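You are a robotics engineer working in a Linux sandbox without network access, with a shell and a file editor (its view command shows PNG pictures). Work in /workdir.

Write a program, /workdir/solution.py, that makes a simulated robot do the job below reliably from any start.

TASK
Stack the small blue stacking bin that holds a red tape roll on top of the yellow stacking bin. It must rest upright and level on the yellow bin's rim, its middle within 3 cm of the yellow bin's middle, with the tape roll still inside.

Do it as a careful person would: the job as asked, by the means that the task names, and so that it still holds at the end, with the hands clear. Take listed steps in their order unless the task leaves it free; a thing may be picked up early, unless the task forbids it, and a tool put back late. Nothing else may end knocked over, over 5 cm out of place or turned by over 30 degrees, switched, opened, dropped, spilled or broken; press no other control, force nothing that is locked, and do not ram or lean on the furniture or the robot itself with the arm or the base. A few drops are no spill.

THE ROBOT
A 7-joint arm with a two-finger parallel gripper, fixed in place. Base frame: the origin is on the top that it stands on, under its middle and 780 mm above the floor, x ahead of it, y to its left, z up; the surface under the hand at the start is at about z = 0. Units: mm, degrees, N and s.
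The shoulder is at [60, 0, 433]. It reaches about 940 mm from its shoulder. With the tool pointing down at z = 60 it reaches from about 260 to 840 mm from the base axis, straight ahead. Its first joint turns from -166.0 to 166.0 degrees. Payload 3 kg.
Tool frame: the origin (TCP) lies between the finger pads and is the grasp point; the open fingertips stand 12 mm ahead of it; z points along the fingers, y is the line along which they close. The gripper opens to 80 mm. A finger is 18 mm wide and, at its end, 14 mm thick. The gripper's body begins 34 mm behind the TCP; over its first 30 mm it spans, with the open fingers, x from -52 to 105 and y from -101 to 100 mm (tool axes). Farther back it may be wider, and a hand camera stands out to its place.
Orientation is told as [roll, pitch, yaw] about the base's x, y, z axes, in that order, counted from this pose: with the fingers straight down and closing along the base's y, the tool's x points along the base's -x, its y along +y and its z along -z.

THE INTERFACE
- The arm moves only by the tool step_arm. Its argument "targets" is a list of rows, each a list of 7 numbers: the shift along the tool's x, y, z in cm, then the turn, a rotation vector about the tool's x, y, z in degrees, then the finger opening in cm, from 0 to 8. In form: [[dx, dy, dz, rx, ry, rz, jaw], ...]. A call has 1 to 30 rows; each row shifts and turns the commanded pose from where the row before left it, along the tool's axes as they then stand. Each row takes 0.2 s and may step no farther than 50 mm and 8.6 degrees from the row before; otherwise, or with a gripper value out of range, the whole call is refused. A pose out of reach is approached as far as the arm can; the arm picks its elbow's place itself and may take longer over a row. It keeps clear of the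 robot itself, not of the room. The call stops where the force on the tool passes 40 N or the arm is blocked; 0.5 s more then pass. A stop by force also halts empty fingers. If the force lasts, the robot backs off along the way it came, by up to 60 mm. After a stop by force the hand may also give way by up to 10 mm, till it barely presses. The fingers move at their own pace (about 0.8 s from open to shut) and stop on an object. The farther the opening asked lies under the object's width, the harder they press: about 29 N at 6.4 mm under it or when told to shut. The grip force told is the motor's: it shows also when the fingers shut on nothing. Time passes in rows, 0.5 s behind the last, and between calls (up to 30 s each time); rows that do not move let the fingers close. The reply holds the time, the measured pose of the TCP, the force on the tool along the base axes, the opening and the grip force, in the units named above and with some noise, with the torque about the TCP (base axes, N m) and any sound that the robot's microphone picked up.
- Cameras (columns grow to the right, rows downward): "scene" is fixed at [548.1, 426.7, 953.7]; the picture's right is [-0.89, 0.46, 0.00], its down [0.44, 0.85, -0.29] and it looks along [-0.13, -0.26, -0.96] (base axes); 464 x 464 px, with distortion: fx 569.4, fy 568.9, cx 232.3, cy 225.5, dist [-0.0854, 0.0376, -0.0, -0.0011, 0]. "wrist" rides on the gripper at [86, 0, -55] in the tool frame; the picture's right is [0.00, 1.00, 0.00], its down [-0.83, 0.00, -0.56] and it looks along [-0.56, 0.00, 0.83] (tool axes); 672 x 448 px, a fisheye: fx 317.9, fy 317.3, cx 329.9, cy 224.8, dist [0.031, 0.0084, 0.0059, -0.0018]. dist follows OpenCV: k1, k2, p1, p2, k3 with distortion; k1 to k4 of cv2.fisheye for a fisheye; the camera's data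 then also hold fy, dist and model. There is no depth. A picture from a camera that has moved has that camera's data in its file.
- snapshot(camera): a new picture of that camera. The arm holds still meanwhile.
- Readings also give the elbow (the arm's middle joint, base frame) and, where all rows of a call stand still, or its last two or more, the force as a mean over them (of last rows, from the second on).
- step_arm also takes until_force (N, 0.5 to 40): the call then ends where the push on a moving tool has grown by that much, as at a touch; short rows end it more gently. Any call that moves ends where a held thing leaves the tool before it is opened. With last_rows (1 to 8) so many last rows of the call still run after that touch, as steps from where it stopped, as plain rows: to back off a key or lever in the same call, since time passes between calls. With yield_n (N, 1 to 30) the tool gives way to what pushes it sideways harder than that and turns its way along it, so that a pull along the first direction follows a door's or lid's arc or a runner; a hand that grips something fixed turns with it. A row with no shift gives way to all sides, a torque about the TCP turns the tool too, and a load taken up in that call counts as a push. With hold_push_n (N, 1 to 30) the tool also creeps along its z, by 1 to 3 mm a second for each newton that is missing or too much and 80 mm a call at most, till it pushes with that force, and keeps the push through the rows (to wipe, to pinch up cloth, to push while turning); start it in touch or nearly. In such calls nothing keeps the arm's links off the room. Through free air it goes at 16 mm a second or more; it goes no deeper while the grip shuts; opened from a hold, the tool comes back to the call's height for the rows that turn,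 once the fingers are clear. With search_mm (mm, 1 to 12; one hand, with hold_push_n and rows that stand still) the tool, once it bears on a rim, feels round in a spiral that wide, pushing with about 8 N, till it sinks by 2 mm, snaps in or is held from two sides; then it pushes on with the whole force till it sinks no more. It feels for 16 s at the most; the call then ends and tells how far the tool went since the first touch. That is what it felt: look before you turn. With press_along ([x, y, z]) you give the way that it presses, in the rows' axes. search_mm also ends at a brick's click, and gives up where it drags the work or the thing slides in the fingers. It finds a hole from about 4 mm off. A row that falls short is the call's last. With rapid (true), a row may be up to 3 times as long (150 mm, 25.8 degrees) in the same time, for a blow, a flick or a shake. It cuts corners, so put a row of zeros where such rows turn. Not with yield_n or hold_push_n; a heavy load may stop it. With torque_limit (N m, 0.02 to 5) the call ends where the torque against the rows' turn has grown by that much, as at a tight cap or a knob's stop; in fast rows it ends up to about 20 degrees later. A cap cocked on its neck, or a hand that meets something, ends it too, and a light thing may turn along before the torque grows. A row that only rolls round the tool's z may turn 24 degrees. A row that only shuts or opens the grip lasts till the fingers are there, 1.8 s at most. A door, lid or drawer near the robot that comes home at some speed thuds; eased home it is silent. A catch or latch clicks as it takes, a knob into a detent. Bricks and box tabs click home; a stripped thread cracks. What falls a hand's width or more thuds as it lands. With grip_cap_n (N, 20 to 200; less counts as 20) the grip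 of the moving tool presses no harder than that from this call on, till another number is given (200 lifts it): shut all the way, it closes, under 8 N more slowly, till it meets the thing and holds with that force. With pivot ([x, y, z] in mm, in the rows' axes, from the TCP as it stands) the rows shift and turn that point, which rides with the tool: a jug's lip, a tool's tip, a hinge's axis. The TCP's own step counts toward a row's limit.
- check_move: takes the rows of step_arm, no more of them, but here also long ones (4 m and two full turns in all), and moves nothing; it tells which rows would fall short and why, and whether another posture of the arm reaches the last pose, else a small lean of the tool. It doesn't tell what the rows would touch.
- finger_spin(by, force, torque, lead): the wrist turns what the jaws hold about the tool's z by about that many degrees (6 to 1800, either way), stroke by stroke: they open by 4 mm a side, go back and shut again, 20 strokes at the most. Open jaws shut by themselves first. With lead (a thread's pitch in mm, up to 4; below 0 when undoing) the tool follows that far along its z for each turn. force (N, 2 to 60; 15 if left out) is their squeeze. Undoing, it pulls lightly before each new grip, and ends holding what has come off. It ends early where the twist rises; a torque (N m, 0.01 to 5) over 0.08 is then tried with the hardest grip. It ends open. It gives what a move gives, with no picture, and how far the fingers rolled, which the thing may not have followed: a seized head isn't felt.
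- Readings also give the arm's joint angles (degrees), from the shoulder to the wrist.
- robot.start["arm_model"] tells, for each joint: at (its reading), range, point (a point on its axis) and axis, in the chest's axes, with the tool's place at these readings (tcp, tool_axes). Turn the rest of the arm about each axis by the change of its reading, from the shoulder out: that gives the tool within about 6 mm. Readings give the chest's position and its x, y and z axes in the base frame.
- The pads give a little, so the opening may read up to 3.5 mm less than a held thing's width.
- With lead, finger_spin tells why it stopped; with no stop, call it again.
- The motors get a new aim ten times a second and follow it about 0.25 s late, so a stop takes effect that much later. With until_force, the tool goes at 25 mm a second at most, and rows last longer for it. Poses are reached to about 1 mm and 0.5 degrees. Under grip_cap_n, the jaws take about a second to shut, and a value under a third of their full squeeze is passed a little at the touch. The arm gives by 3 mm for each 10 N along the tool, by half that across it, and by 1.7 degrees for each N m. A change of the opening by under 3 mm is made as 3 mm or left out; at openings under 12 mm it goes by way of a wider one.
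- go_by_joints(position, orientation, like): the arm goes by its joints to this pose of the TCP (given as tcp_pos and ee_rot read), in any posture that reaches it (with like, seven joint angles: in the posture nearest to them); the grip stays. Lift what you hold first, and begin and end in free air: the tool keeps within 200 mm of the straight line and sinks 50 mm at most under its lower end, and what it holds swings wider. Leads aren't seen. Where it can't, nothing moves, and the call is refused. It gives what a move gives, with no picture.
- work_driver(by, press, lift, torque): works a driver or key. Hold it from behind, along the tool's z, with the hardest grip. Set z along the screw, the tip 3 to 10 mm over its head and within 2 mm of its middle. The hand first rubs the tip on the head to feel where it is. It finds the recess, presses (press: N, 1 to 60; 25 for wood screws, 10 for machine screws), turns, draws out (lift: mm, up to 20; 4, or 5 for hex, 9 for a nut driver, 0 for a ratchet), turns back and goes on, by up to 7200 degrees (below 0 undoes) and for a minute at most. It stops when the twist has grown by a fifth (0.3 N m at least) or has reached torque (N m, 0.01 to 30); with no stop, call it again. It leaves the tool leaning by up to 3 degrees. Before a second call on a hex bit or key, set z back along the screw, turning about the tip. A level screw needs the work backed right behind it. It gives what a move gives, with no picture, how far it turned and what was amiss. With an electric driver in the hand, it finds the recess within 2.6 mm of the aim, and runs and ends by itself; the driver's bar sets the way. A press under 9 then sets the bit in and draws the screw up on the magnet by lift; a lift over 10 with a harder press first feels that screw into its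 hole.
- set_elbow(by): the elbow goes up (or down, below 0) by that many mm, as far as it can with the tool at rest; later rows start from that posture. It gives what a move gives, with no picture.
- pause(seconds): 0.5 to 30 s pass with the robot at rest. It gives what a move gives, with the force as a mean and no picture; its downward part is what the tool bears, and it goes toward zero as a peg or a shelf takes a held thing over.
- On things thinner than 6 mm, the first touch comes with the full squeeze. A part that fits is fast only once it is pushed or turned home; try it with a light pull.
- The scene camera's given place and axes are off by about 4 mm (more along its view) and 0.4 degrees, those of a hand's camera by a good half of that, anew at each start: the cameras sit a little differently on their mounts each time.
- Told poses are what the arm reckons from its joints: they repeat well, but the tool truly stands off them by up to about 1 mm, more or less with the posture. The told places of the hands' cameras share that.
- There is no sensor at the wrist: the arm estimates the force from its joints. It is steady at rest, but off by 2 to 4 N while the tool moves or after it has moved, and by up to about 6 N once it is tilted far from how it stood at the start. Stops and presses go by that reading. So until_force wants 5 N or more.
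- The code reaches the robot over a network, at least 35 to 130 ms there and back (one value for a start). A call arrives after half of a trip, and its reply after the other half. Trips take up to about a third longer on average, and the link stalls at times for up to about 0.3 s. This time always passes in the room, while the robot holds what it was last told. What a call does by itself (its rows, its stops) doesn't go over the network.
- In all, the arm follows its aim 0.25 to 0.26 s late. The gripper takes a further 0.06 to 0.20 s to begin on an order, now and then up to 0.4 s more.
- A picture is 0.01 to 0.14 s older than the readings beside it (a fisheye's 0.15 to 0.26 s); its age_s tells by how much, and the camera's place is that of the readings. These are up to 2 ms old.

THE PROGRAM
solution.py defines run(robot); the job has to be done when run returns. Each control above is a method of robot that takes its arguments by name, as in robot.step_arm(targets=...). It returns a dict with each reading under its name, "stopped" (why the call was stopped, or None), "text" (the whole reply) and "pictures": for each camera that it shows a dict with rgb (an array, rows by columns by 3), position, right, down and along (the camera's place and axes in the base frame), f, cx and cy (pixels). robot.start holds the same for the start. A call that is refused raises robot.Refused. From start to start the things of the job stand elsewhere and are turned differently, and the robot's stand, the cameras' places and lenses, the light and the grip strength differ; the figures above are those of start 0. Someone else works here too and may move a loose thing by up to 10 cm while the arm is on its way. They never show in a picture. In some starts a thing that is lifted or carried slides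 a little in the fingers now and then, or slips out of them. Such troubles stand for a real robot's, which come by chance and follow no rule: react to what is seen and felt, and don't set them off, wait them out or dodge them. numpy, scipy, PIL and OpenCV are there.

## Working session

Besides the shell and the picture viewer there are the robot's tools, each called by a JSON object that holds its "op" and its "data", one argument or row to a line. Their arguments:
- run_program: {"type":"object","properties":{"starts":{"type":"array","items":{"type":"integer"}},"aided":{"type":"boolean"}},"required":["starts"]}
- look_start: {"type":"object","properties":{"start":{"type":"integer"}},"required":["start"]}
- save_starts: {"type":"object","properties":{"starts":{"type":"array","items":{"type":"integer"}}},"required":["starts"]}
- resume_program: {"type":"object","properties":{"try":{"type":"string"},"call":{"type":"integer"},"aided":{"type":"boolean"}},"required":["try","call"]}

Start 0 reads:
time: 0.0
tcp_pos: [454.2, 34.0, 363.9]
ee_rot: [0.0, 0.0, 0.0]
contact_force: [0.0, 0.0, 0.0]
torque: [0.0, 0.0, 0.0]
grip_width: 79.9
grasp_force: 0.1
joint angles: [2.9, -21.4, 2.1, 151.8, 1.0, 49.5, 4.2]
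elbow: [22.1, 0.8, 757.0]
chest position: [-0.0, -0.0, 433.0]
chest axes: [[1.0, 0.0, 0.0], [0.0, 1.0, 0.0], [0.0, 0.0, 1.0]]
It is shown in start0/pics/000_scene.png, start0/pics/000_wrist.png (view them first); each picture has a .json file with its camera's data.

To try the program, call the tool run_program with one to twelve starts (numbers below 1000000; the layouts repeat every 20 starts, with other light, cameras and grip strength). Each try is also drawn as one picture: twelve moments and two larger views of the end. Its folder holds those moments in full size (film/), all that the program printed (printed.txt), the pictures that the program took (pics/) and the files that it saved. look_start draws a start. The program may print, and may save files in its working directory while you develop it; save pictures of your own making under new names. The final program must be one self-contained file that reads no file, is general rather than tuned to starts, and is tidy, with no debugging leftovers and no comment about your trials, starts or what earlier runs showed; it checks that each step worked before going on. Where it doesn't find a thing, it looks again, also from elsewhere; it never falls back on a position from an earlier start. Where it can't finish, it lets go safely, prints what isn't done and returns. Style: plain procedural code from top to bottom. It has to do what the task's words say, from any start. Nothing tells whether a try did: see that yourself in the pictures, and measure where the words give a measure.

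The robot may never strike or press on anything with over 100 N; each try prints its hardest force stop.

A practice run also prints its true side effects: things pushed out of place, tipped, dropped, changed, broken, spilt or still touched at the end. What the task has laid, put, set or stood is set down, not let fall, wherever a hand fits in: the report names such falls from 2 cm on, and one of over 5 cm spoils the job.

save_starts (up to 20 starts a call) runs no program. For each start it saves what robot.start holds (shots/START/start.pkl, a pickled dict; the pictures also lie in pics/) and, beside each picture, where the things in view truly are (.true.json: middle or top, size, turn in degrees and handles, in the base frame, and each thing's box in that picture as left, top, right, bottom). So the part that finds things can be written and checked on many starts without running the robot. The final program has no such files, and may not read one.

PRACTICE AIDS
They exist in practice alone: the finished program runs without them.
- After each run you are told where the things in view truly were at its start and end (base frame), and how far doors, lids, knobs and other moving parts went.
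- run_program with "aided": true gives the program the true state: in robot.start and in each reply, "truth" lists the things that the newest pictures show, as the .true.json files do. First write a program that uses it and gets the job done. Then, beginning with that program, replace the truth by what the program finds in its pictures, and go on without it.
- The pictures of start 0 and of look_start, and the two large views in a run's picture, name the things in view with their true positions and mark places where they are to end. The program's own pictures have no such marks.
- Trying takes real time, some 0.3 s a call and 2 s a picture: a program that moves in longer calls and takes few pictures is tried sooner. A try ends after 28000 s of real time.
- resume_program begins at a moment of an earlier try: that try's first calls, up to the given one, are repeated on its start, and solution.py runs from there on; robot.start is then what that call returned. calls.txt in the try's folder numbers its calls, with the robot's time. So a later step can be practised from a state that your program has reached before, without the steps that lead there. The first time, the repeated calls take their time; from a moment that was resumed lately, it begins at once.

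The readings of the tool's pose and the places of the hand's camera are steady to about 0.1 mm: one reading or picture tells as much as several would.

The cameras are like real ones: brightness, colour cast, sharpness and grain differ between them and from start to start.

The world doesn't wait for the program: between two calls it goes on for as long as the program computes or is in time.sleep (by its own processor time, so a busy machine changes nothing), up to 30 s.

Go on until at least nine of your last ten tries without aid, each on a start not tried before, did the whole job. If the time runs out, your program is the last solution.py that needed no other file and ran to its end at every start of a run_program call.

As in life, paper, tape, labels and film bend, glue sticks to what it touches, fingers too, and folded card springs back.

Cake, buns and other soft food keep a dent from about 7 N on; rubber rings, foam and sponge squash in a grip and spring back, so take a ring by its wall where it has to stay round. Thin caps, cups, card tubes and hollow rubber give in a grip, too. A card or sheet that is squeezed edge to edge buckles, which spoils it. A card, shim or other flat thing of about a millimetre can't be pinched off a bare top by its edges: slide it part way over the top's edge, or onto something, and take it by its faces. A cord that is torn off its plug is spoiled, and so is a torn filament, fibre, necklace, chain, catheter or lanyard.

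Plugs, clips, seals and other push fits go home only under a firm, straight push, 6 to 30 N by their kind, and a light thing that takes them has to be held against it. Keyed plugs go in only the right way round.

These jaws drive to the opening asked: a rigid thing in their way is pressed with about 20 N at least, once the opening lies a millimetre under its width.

```bash
cd /workdir; ls -laR . | head -50; cat start0/pics/*.json
```

```text
.:
total 16
drwxr-xr-x  4 agent agent 4096 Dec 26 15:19 .
drwxr-xr-x 22 root  root  4096 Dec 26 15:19 ..
drwxr-xr-x  2 agent agent 4096 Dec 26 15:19 pics
drwxr-xr-x  3 agent agent 4096 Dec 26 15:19 start0

./pics:
total 8
drwxr-xr-x 2 agent agent 4096 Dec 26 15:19 .
drwxr-xr-x 4 agent agent 4096 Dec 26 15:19 ..

./start0:
total 12
drwxr-xr-x 3 agent agent 4096 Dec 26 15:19 .
drwxr-xr-x 4 agent agent 4096 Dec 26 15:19 ..
drwxr-xr-x 2 agent agent 4096 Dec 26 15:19 pics

./start0/pics:
total 704
drwxr-xr-x 2 agent agent   4096 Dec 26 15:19 .
drwxr-xr-x 3 agent agent   4096 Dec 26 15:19 ..
-rw-r--r-- 1 agent agent    272 Jan  1  1970 000_scene.json
-rw-r--r-- 1 agent agent 289198 Jan  1  1970 000_scene.png
-rw-r--r-- 1 agent agent    266 Jan  1  1970 000_wrist.json
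-rw-r--r-- 1 agent agent 411677 Jan  1  1970 000_wrist.png
{"position": [548.1, 426.7, 953.7], "right": [-0.8873, 0.4611, 0.0], "down": [0.4411, 0.8488, -0.2915], "along": [-0.1344, -0.2587, -0.9566], "f": 569.4, "cx": 232.3, "cy": 225.5, "fy": 568.9, "dist": [-0.0854, 0.0376, -0.0, -0.0011, 0], "model": "radial", "age_s": 0.026}{"position": [368.5, 33.9, 418.6], "right": [0.0009, 1.0, 0.0007], "down": [0.8274, -0.0012, 0.5616], "along": [0.5616, 0.0001, -0.8274], "f": 317.9, "cx": 329.9, "cy": 224.8, "fy": 317.3, "dist": [0.031, 0.0084, 0.0059, -0.0018], "model": "fisheye", "age_s": 0.252}
```

View /workdir/start0/pics/000_scene.png

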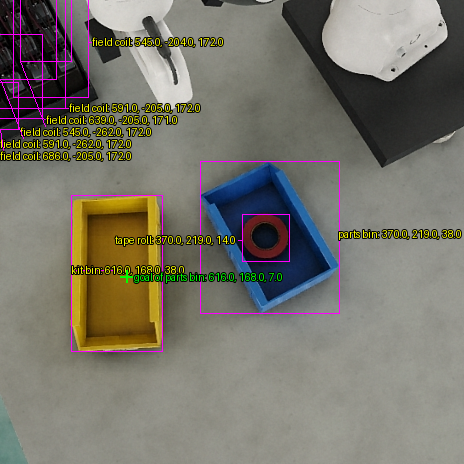

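View /workdir/start0/pics/000_wrist.png

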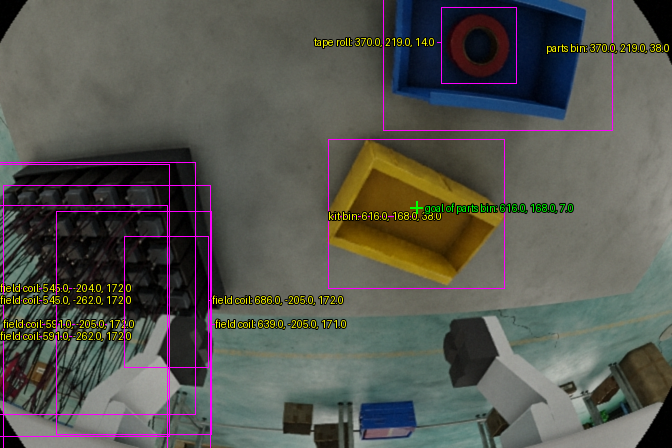

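{"op": "save_starts", "data": {
  "starts": [0,1,2,3,4,5,6,7,8,9,10,11,12,13,14,15,16,17,18,19]
}}

```text
shots/0: start.pkl, pics/000_scene.true.json, pics/000_wrist.true.json
shots/1: start.pkl, pics/000_scene.true.json, pics/000_wrist.true.json
shots/2: start.pkl, pics/000_scene.true.json, pics/000_wrist.true.json
shots/3: start.pkl, pics/000_scene.true.json, pics/000_wrist.true.json
shots/4: start.pkl, pics/000_scene.true.json, pics/000_wrist.true.json
shots/5: start.pkl, pics/000_scene.true.json, pics/000_wrist.true.json
shots/6: start.pkl, pics/000_scene.true.json, pics/000_wrist.true.json
shots/7: start.pkl, pics/000_scene.true.json, pics/000_wrist.true.json
shots/8: start.pkl, pics/000_scene.true.json, pics/000_wrist.true.json
shots/9: start.pkl, pics/000_scene.true.json, pics/000_wrist.true.json
shots/10: start.pkl, pics/000_scene.true.json, pics/000_wrist.true.json
shots/11: start.pkl, pics/000_scene.true.json, pics/000_wrist.true.json
shots/12: start.pkl, pics/000_scene.true.json, pics/000_wrist.true.json
shots/13: start.pkl, pics/000_scene.true.json, pics/000_wrist.true.json
shots/14: start.pkl, pics/000_scene.true.json, pics/000_wrist.true.json
shots/15: start.pkl, pics/000_scene.true.json, pics/000_wrist.true.json
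shots/16: start.pkl, pics/000_scene.true.json, pics/000_wrist.true.json
shots/17: start.pkl, pics/000_scene.true.json, pics/000_wrist.true.json
shots/18: start.pkl, pics/000_scene.true.json, pics/000_wrist.true.json
shots/19: start.pkl, pics/000_scene.true.json, pics/000_wrist.true.json
```

```bash
cd /workdir; ls -R shots | head -30; cat shots/0/pics/*.true.json; nproc; free -g; python3 -c "import cv2,scipy,numpy;print(cv2.__version__,scipy.__version__,numpy.__version__)"; pip list 2>/dev/null
```

```text
shots:
0
1
10
11
12
13
14
15
16
17
18
19
2
3
4
5
6
7
8
9

shots/0:
pics
start.pkl

shots/0/pics:
000_scene.json
000_scene.png
000_scene.true.json
{"time_s": 0.0, "things": [{"name": "parts bin", "centre": [370.0, 219.0, 38.0], "size": [141.0, 220.0, 75.0], "yaw": 0.0, "tilt": 0, "foot_top_z": [0.0, 75.0], "box": [200, 161, 339, 313]}, {"name": "kit bin", "centre": [616.0, 168.0, 38.0], "size": [136.0, 240.0, 75.0], "yaw": 156.0, "tilt": 0, "foot_top_z": [0.0, 75.0], "box": [71, 195, 162, 351]}, {"name": "field coil", "centre": [545.0, -204.0, 172.0], "size": [40.0, 40.0, 335.0], "yaw": -1.0, "tilt": 0, "foot_top_z": [4.0, 339.0], "box": [13, -16, 88, 97]}, {"name": "field coil", "centre": [591.0, -205.0, 172.0], "size": [40.0, 40.0, 335.0], "yaw": -1.0, "tilt": 0, "foot_top_z": [4.0, 339.0], "box": [-10, -16, 65, 108]}, {"name": "tape roll", "centre": [370.0, 219.0, 14.0], "size": [80.0, 76.0, 19.0], "yaw": 0.0, "tilt": 0, "foot_top_z": [4.0, 23.0], "box": [242, 214, 289, 261]}, {"name": "field coil", "centre": [639.0, -205.0, 171.0], "size": [40.0, 40.0, 335.0], "yaw": 0.0, "tilt": 0, "foot_top_z": [4.0, 339.0], "box": [-10, 34, 42, 118]}, {"name": "field coil", "centre": [545.0, -262.0, 172.0], "size": [40.0, 40.0, 335.0], "yaw": 1.0, "tilt": 0, "foot_top_z": [4.0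, 339.0], "box": [20, -16, 71, 61]}, {"name": "field coil", "centre": [591.0, -262.0, 172.0], "size": [40.0, 40.0, 335.0], "yaw": -2.0, "tilt": 0, "foot_top_z": [4.0, 339.0], "box": [-10, -15, 56, 79]}, {"name": "field coil", "centre": [686.0, -205.0, 172.0], "size": [40.0, 40.0, 335.0], "yaw": 1.0, "tilt": 0, "foot_top_z": [4.0, 339.0], "box": [-11, 82, 18, 129]}]}{"time_s": 0.0, "things": [{"name": "parts bin", "centre": [370.0, 219.0, 38.0], "size": [141.0, 220.0, 75.0], "yaw": 0.0, "tilt": 0, "foot_top_z": [0.0, 75.0], "box": [383, -33, 612, 130]}, {"name": "kit bin", "centre": [616.0, 168.0, 38.0], "size": [136.0, 240.0, 75.0], "yaw": 156.0, "tilt": 0, "foot_top_z": [0.0, 75.0], "box": [328, 139, 504, 288]}, {"name": "field coil", "centre": [545.0, -204.0, 172.0], "size": [40.0, 40.0, 335.0], "yaw": -1.0, "tilt": 0, "foot_top_z": [4.0, 339.0], "box": [-9, 162, 195, 414]}, {"name": "field coil", "centre": [591.0, -205.0, 172.0], "size": [40.0, 40.0, 335.0], "yaw": -1.0, "tilt": 0, "foot_top_z": [4.0, 339.0], "box": [3, 185, 210, 462]}, {"name": "tape roll", "centre": [370.0, 219.0, 14.0], "size": [80.0, 76.0, 19.0], "yaw": 0.0, "tilt": 0, "foot_top_z": [4.0, 23.0], "box": [441, 7, 516, 83]}, {"name": "field coil", "centre": [639.0, -205.0, 171.0], "size": [40.0, 40.0, 335.0], "yaw": 0.0, "tilt": 0, "foot_top_z": [4.0, 339.0], "box": [56, 211, 211, 434]}, {"name": "field coil", "centre": [545.0, -262.0, 172.0], "size": [40.0, 40.0, 335.0], "yaw": 1.0, "tilt": 0, "foot_top_z": [4.0, 339.0], "box": [-52, 164, 169, 436]}, {"name": "field coil", "centre": [591.0, -262.0, 172.0], "size": [40.0, 40.0, 335.0], "yaw": -2.0, "tilt": 0, "foot_top_z": [4.0, 339.0], "box": [-20, 205, 167, 454]}, {"name": "field coil", "centre": [686.0, -205.0, 172.0], "size": [40.0, 40.0, 335.0],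 "yaw": 1.0, "tilt": 0, "foot_top_z": [4.0, 339.0], "box": [124, 236, 208, 367]}]}2
               total        used        free      shared  buff/cache   available
Mem:               3           0           3           0           0           3
Swap:              0           0           0
4.12.0 1.16.1 2.3.5
```

```bash
cd /workdir; cat > look.py <<'E'
import pickle, json, numpy as np, cv2
S=[pickle.load(open(f'shots/{i}/start.pkl','rb')) for i in range(20)]
for k,v in S[0].items():
    if k!='pictures': print(k,v)
print({k:(v if k!='rgb' else v.shape) for k,v in S[0]['pictures']['scene'].items()})
for i,s in enumerate(S):
    T={}
    for c in ('scene','wrist'):
        for t in json.load(open(f'shots/{i}/pics/000_{c}.true.json'))['things']:
            T[(t['name'],tuple(t['centre']))]=t
    print(i,s['tcp_pos'],s['ee_rot'],s['pictures']['scene']['position'],s['pictures']['scene']['along'], s['pictures']['scene']['f'])
    for t in T.values():
        if t['name']!='field coil': print('    ',t['name'],t['centre'],t['size'],t['yaw'],t['tilt'],t['foot_top_z'])
    print('    coils',[t['centre'][:2] for t in T.values() if t['name']=='field coil'][:4])
for c in ('scene','wrist'):
  for h in range(2):
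    ims=[s['pictures'][c]['rgb'][...,::-1] for s in S[h*10:h*10+10]]
    ims=[cv2.resize(i,(464,464) if c=='scene' else (504,336)) for i in ims]
    ims+= [ims[0]*0]*2
    m=np.vstack([np.hstack(ims[r*4:r*4+4]) for r in range(3)])
    cv2.imwrite(f'pics/m_{c}{h}.png',m)
E
python3 look.py
```

```text
stopped None
text time: 0.0
tcp_pos: [454.2, 34.0, 363.9]
ee_rot: [0.0, 0.0, 0.0]
contact_force: [0.0, 0.0, 0.0]
torque: [0.0, 0.0, 0.0]
grip_width: 79.9
grasp_force: 0.1
joint angles: [2.9, -21.4, 2.1, 151.8, 1.0, 49.5, 4.2]
elbow: [22.1, 0.8, 757.0]
chest position: [-0.0, -0.0, 433.0]
chest axes: [[1.0, 0.0, 0.0], [0.0, 1.0, 0.0], [0.0, 0.0, 1.0]]
time 0.0
tcp_pos [454.2, 34.0, 363.9]
ee_rot [0.0, 0.0, 0.0]
contact_force [0.0, 0.0, 0.0]
torque [0.0, 0.0, 0.0]
grip_width 79.9
grasp_force 0.1
joint angles [2.9, -21.4, 2.1, 151.8, 1.0, 49.5, 4.2]
elbow [22.1, 0.8, 757.0]
chest position [-0.0, -0.0, 433.0]
chest axes [[1.0, 0.0, 0.0], [0.0, 1.0, 0.0], [0.0, 0.0, 1.0]]
arm_model {'at': [2.87, -21.36, 2.08, 151.82, 1.01, 49.5, 4.19], 'range': [[-164.0, 164.0], [-99.0, 99.0], [-164.0, 164.0], [6.0, 174.0], [-164.0, 164.0], [-33.0, 179.0], [-209.0, 119.0]], 'point': [[60.0, 0.0, 0.0], [60.0, 0.0, 0.0], [-54.9, -5.8, 294.3], [21.6, 1.1, 324.4], [366.2, 27.6, 137.8], [366.2, 27.6, 137.8], [454.0, 34.0, 30.9]], 'axis': [[0.0, 0.0, 1.0], [-0.0501, 0.9987, 0.0], [-0.3637, -0.0183, 0.9313], [-0.0838, 0.9964, -0.0132], [0.7587, 0.0552, -0.6491], [-0.0724, 0.9974, 0.0002], [0.0005, 0.0002, -1.0]], 'slides': [False, False, False, False, False, False, False], 'tcp': [454.1, 34.0, -69.1], 'tool_axes': [[-1.0, 0.0007, -0.0005], [0.0007, 1.0, 0.0002], [0.0005, 0.0002, -1.0]]}
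{'position': array([548.1, 426.7, 953.7]), 'right': array([-0.8873,  0.4611,  0.    ]), 'down': array([ 0.4411,  0.8488, -0.2915]), 'along': array([-0.1344, -0.2587, -0.9566]), 'f': 569.4, 'cx': 232.3, 'cy': 225.5, 'fy': 568.9, 'dist': array([-0.0854,  0.0376, -0.    , -0.0011,  0.    ]), 'model': 'radial', 'age_s': 0.026, 'rgb': (464, 464, 3)}
0 [454.2, 34.0, 363.9] [0.0, 0.0, 0.0] [548.1 426.7 953.7] [-0.1344 -0.2587 -0.9566] 569.4
     parts bin [370.0, 219.0, 38.0] [141.0, 220.0, 75.0] 0.0 0 [0.0, 75.0]
     kit bin [616.0, 168.0, 38.0] [136.0, 240.0, 75.0] 156.0 0 [0.0, 75.0]
     tape roll [370.0, 219.0, 14.0] [80.0, 76.0, 19.0] 0.0 0 [4.0, 23.0]
    coils [[545.0, -204.0], [591.0, -205.0], [639.0, -205.0], [545.0, -262.0]]
1 [516.2, 217.7, 300.4] [0.0, -0.1, 0.0] [801.6 413.  957.9] [-0.3081 -0.1981 -0.9305] 541.2
     parts bin [628.0, 120.0, 38.0] [141.0, 220.0, 75.0] 90.0 0 [0.0, 75.0]
     kit bin [688.0, 461.0, 38.0] [136.0, 240.0, 75.0] -176.0 0 [0.0, 75.0]
     tape roll [628.0, 120.0, 14.0] [80.0, 76.0, 19.0] 90.0 0 [4.0, 23.0]
    coils [[854.0, 295.0], [855.0, 342.0], [855.0, 389.0]]
2 [341.0, 276.2, 287.7] [0.0, 0.0, 0.1] [504.3 234.9 992.1] [-0.1067  0.0024 -0.9943] 531.3
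     parts bin [445.0, 120.0, 38.0] [141.0, 220.0, 75.0] 90.0 0 [0.0, 75.0]
     kit bin [518.0, 406.0, 38.0] [136.0, 240.0, 75.0] 109.0 0 [0.0, 75.0]
     tape roll [445.0, 120.0, 14.0] [80.0, 76.0, 19.0] 90.0 0 [4.0, 23.0]
    coils []
3 [478.6, -80.2, 283.5] [0.0, 0.0, 0.1] [272.8 167.9 935.9] [ 0.1623 -0.02   -0.9865] 574.3
     parts bin [541.0, 70.0, 38.0] [141.0, 220.0, 75.0] 90.0 0 [0.0, 75.0]
     kit bin [449.0, 287.0, 38.0] [136.0, 240.0, 75.0] 73.0 0 [0.0, 75.0]
     tape roll [541.0, 70.0, 14.0] [80.0, 76.0, 19.0] 90.0 0 [4.0, 23.0]
     tape roll [591.0, -320.0, 10.0] [80.0, 76.0, 19.0] 90.0 0 [0.0, 19.0]
    coils []
4 [223.4, 364.5, 269.4] [0.0, 0.0, 0.0] [567.8 169.3 981.9] [-0.1032  0.1399 -0.9848] 526.1
     parts bin [470.0, 287.0, 38.0] [141.0, 220.0, 75.0] 0.0 0 [0.0, 75.0]
     kit bin [718.0, 211.0, 38.0] [136.0, 240.0, 75.0] 7.0 0 [0.0, 75.0]
     tape roll [80.0, 237.0, 10.0] [80.0, 76.0, 19.0] 0.0 0 [0.0, 19.0]
     copper coil [-2.0, 352.0, 8.0] [137.0, 72.0, 16.0] 4.0 0 [0.0, 16.0]
     copper coil [1.0, 452.0, 8.0] [137.0, 72.0, 16.0] 0.0 0 [0.0, 16.0]
     tape roll [470.0, 287.0, 14.0] [80.0, 76.0, 19.0] 0.0 0 [4.0, 23.0]
     copper coil [2.0, 551.0, 8.0] [137.0, 72.0, 16.0] -3.0 0 [0.0, 16.0]
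     tape roll [-50.0, 187.0, 10.0] [80.0, 76.0, 19.0] 0.0 0 [0.0, 19.0]
     copper coil [1.0, 651.0, 8.0] [137.0, 72.0, 16.0] -4.0 0 [0.0, 16.0]
    coils []
5 [313.4, 317.7, 357.6] [0.0, 0.0, -0.1] [455.3 498.8 920.8] [-0.1367 -0.3324 -0.9332] 574.3
     parts bin [488.0, 233.0, 38.0] [141.0, 220.0, 75.0] 135.0 0 [0.0, 75.0]
     kit bin [342.0, 394.0, 38.0] [136.0, 240.0, 75.0] 37.0 0 [0.0, 75.0]
     tape roll [488.0, 233.0, 14.0] [80.0, 76.0, 19.0] 135.0 0 [4.0, 23.0]
    coils []
6 [333.1, 352.2, 266.5] [-0.1, 0.1, 0.1] [494.5 323.6 934.9] [-0.0061 -0.1045 -0.9945] 574.3
     parts bin [550.0, 163.0, 38.0] [141.0, 220.0, 75.0] 90.0 0 [0.0, 75.0]
     kit bin [615.0, 346.0, 38.0] [136.0, 240.0, 75.0] -86.0 0 [0.0, 75.0]
     tape roll [550.0, 163.0, 14.0] [80.0, 76.0, 19.0] 90.0 0 [4.0, 23.0]
    coils []
7 [286.4, 396.0, 278.3] [0.0, 0.0, 0.1] [ 306.3  425.  1342.8] [-0.0105 -0.0961 -0.9953] 574.3
     parts bin [500.0, 235.0, 38.0] [141.0, 220.0, 75.0] 90.0 0 [0.0, 75.0]
     kit bin [306.0, 483.0, 38.0] [136.0, 240.0, 75.0] 78.0 0 [0.0, 75.0]
     tape roll [500.0, 235.0, 14.0] [80.0, 76.0, 19.0] 90.0 0 [4.0, 23.0]
    coils []
8 [513.3, 177.5, 313.5] [0.0, 0.0, 0.0] [538.  494.2 997.7] [-0.0667 -0.3056 -0.9498] 448.7
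     parts bin [370.0, 243.0, 38.0] [141.0, 220.0, 75.0] 0.0 0 [0.0, 75.0]
     kit bin [725.0, 228.0, 38.0] [136.0, 240.0, 75.0] -94.0 0 [0.0, 75.0]
     tape roll [370.0, 243.0, 14.0] [80.0, 76.0, 19.0] 0.0 0 [4.0, 23.0]
    coils []
9 [335.9, 264.0, 274.2] [0.0, 0.0, 0.0] [ 741.2   67.  1025.9] [-0.0877  0.1491 -0.9849] 544.2
     parts bin [470.0, 292.0, 38.0] [141.0, 220.0, 75.0] 0.0 0 [0.0, 75.0]
     kit bin [844.0, 60.0, 38.0] [136.0, 240.0, 75.0] 154.0 0 [0.0, 75.0]
     tape roll [470.0, 292.0, 14.0] [80.0, 76.0, 19.0] 0.0 0 [4.0, 23.0]
     tape roll [80.0, 242.0, 10.0] [80.0, 76.0, 19.0] 0.0 0 [0.0, 19.0]
     copper coil [-2.0, 352.0, 8.0] [137.0, 72.0, 16.0] 4.0 0 [0.0, 16.0]
    coils []
10 [167.5, 498.9, 318.3] [0.0, 0.0, 0.1] [490.8 261.5 965.9] [-0.1753  0.0665 -0.9823] 462.8
     parts bin [500.0, 236.0, 38.0] [141.0, 220.0, 75.0] 90.0 0 [0.0, 75.0]
     kit bin [525.0, 444.0, 38.0] [136.0, 240.0, 75.0] -126.0 0 [0.0, 75.0]
    coils []
11 [455.8, 243.4, 329.2] [0.0, 0.0, 0.0] [637.1 200.8 962.2] [-0.1744 -0.0101 -0.9846] 444.2
     parts bin [543.0, 120.0, 38.0] [141.0, 220.0, 75.0] 90.0 0 [0.0, 75.0]
     kit bin [434.0, 407.0, 38.0] [136.0, 240.0, 75.0] 172.0 0 [0.0, 75.0]
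     tape roll [543.0, 120.0, 14.0] [80.0, 76.0, 19.0] 90.0 0 [4.0, 23.0]
    coils [[804.0, 295.0], [805.0, 341.0]]
12 [429.4, 225.8, 355.2] [0.0, 0.0, 0.2] [745.1 393.9 970.7] [-0.1953 -0.2022 -0.9597] 514.6
     parts bin [470.0, 272.0, 38.0] [141.0, 220.0, 75.0] 0.0 0 [0.0, 75.0]
     kit bin [764.0, 173.0, 38.0] [136.0, 240.0, 75.0] -157.0 0 [0.0, 75.0]
     tape roll [470.0, 272.0, 14.0] [80.0, 76.0, 19.0] 0.0 0 [4.0, 23.0]
    coils []
13 [509.6, 231.6, 300.4] [0.0, 0.0, 0.0] [ 146.6  690.8 1024.2] [ 0.1457 -0.2475 -0.9579] 422.9
     parts bin [482.0, 511.0, 38.0] [141.0, 220.0, 75.0] 135.0 0 [0.0, 75.0]
     kit bin [141.0, 675.0, 38.0] [136.0, 240.0, 75.0] -93.0 0 [0.0, 75.0]
     tape roll [482.0, 511.0, 14.0] [80.0, 76.0, 19.0] 135.0 0 [4.0, 23.0]
     tape roll [793.0, 270.0, 10.0] [80.0, 76.0, 19.0] 135.0 0 [0.0, 19.0]
     lacing cord cone [849.0, 354.0, 68.0] [84.0, 84.0, 135.0] 135.0 0 [0.0, 135.0]
     copper coil [530.0, -109.0, 8.0] [137.0, 72.0, 16.0] 139.0 0 [0.0, 16.0]
    coils []
14 [355.8, 330.9, 344.6] [0.0, 0.0, 0.1] [791.9 101.5 963.3] [-0.347   0.1291 -0.9289] 438.5
     parts bin [550.0, 59.0, 38.0] [141.0, 220.0, 75.0] 90.0 0 [0.0, 75.0]
     kit bin [600.0, 443.0, 38.0] [136.0, 240.0, 75.0] 113.0 0 [0.0, 75.0]
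    coils []
15 [374.8, 327.4, 353.8] [0.0, 0.0, 0.2] [374.6 -15.  945.5] [-0.0454  0.2384 -0.9701] 574.3
     parts bin [465.0, 70.0, 38.0] [141.0, 220.0, 75.0] 90.0 0 [0.0, 75.0]
     kit bin [393.0, 331.0, 38.0] [136.0, 240.0, 75.0] -37.0 0 [0.0, 75.0]
     tape roll [465.0, 70.0, 14.0] [80.0, 76.0, 19.0] 90.0 0 [4.0, 23.0]
    coils []
16 [478.9, 77.0, 271.0] [0.0, 0.0, 0.0] [229.4 489.4 927.4] [ 0.2148 -0.1986 -0.9562] 519.4
     parts bin [550.0, 222.0, 38.0] [141.0, 220.0, 75.0] 90.0 0 [0.0, 75.0]
     kit bin [491.0, 505.0, 38.0] [136.0, 240.0, 75.0] 117.0 0 [0.0, 75.0]
     tape roll [550.0, 222.0, 14.0] [80.0, 76.0, 19.0] 90.0 0 [4.0, 23.0]
     tape roll [600.0, -168.0, 10.0] [80.0, 76.0, 19.0] 90.0 0 [0.0, 19.0]
    coils []
17 [-127.2, 435.0, 350.0] [0.0, 0.0, 0.0] [187.3 275.9 985.6] [ 0.0054  0.2552 -0.9669] 400.7
     parts bin [315.0, 414.0, 38.0] [141.0, 220.0, 75.0] 135.0 0 [0.0, 75.0]
     kit bin [84.0, 750.0, 38.0] [136.0, 240.0, 75.0] -119.0 0 [0.0, 75.0]
    coils []
18 [400.5, 274.3, 263.5] [0.1, -0.1, 0.1] [ -46.   648.  1012.2] [ 0.1845 -0.1832 -0.9656] 408.6
     parts bin [240.0, 467.0, 38.0] [141.0, 220.0, 75.0] 135.0 0 [0.0, 75.0]
     kit bin [2.0, 688.0, 38.0] [136.0, 240.0, 75.0] -3.0 0 [0.0, 75.0]
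     tape roll [551.0, 227.0, 10.0] [80.0, 76.0, 19.0] 135.0 0 [0.0, 19.0]
     tape roll [240.0, 467.0, 14.0] [80.0, 76.0, 19.0] 135.0 0 [4.0, 23.0]
     tape roll [678.0, 170.0, 10.0] [80.0, 76.0, 19.0] 135.0 0 [0.0, 19.0]
     lacing cord cone [742.0, 389.0, 68.0] [84.0, 84.0, 135.0] 135.0 0 [0.0, 135.0]
     copper coil [424.0, -73.0, 8.0] [137.0, 72.0, 16.0] 139.0 0 [0.0, 16.0]
    coils []
19 [510.2, 230.6, 261.5] [0.0, 0.0, 0.0] [715.7 480.1 980.9] [-0.2712 -0.2696 -0.924 ] 490.6
     parts bin [635.0, 120.0, 38.0] [141.0, 220.0, 75.0] 90.0 0 [0.0, 75.0]
     kit bin [508.0, 481.0, 38.0] [136.0, 240.0, 75.0] 11.0 0 [0.0, 75.0]
     tape roll [635.0, 120.0, 14.0] [80.0, 76.0, 19.0] 90.0 0 [4.0, 23.0]
    coils [[854.0, 295.0], [855.0, 342.0], [855.0, 389.0], [855.0, 436.0]]
```

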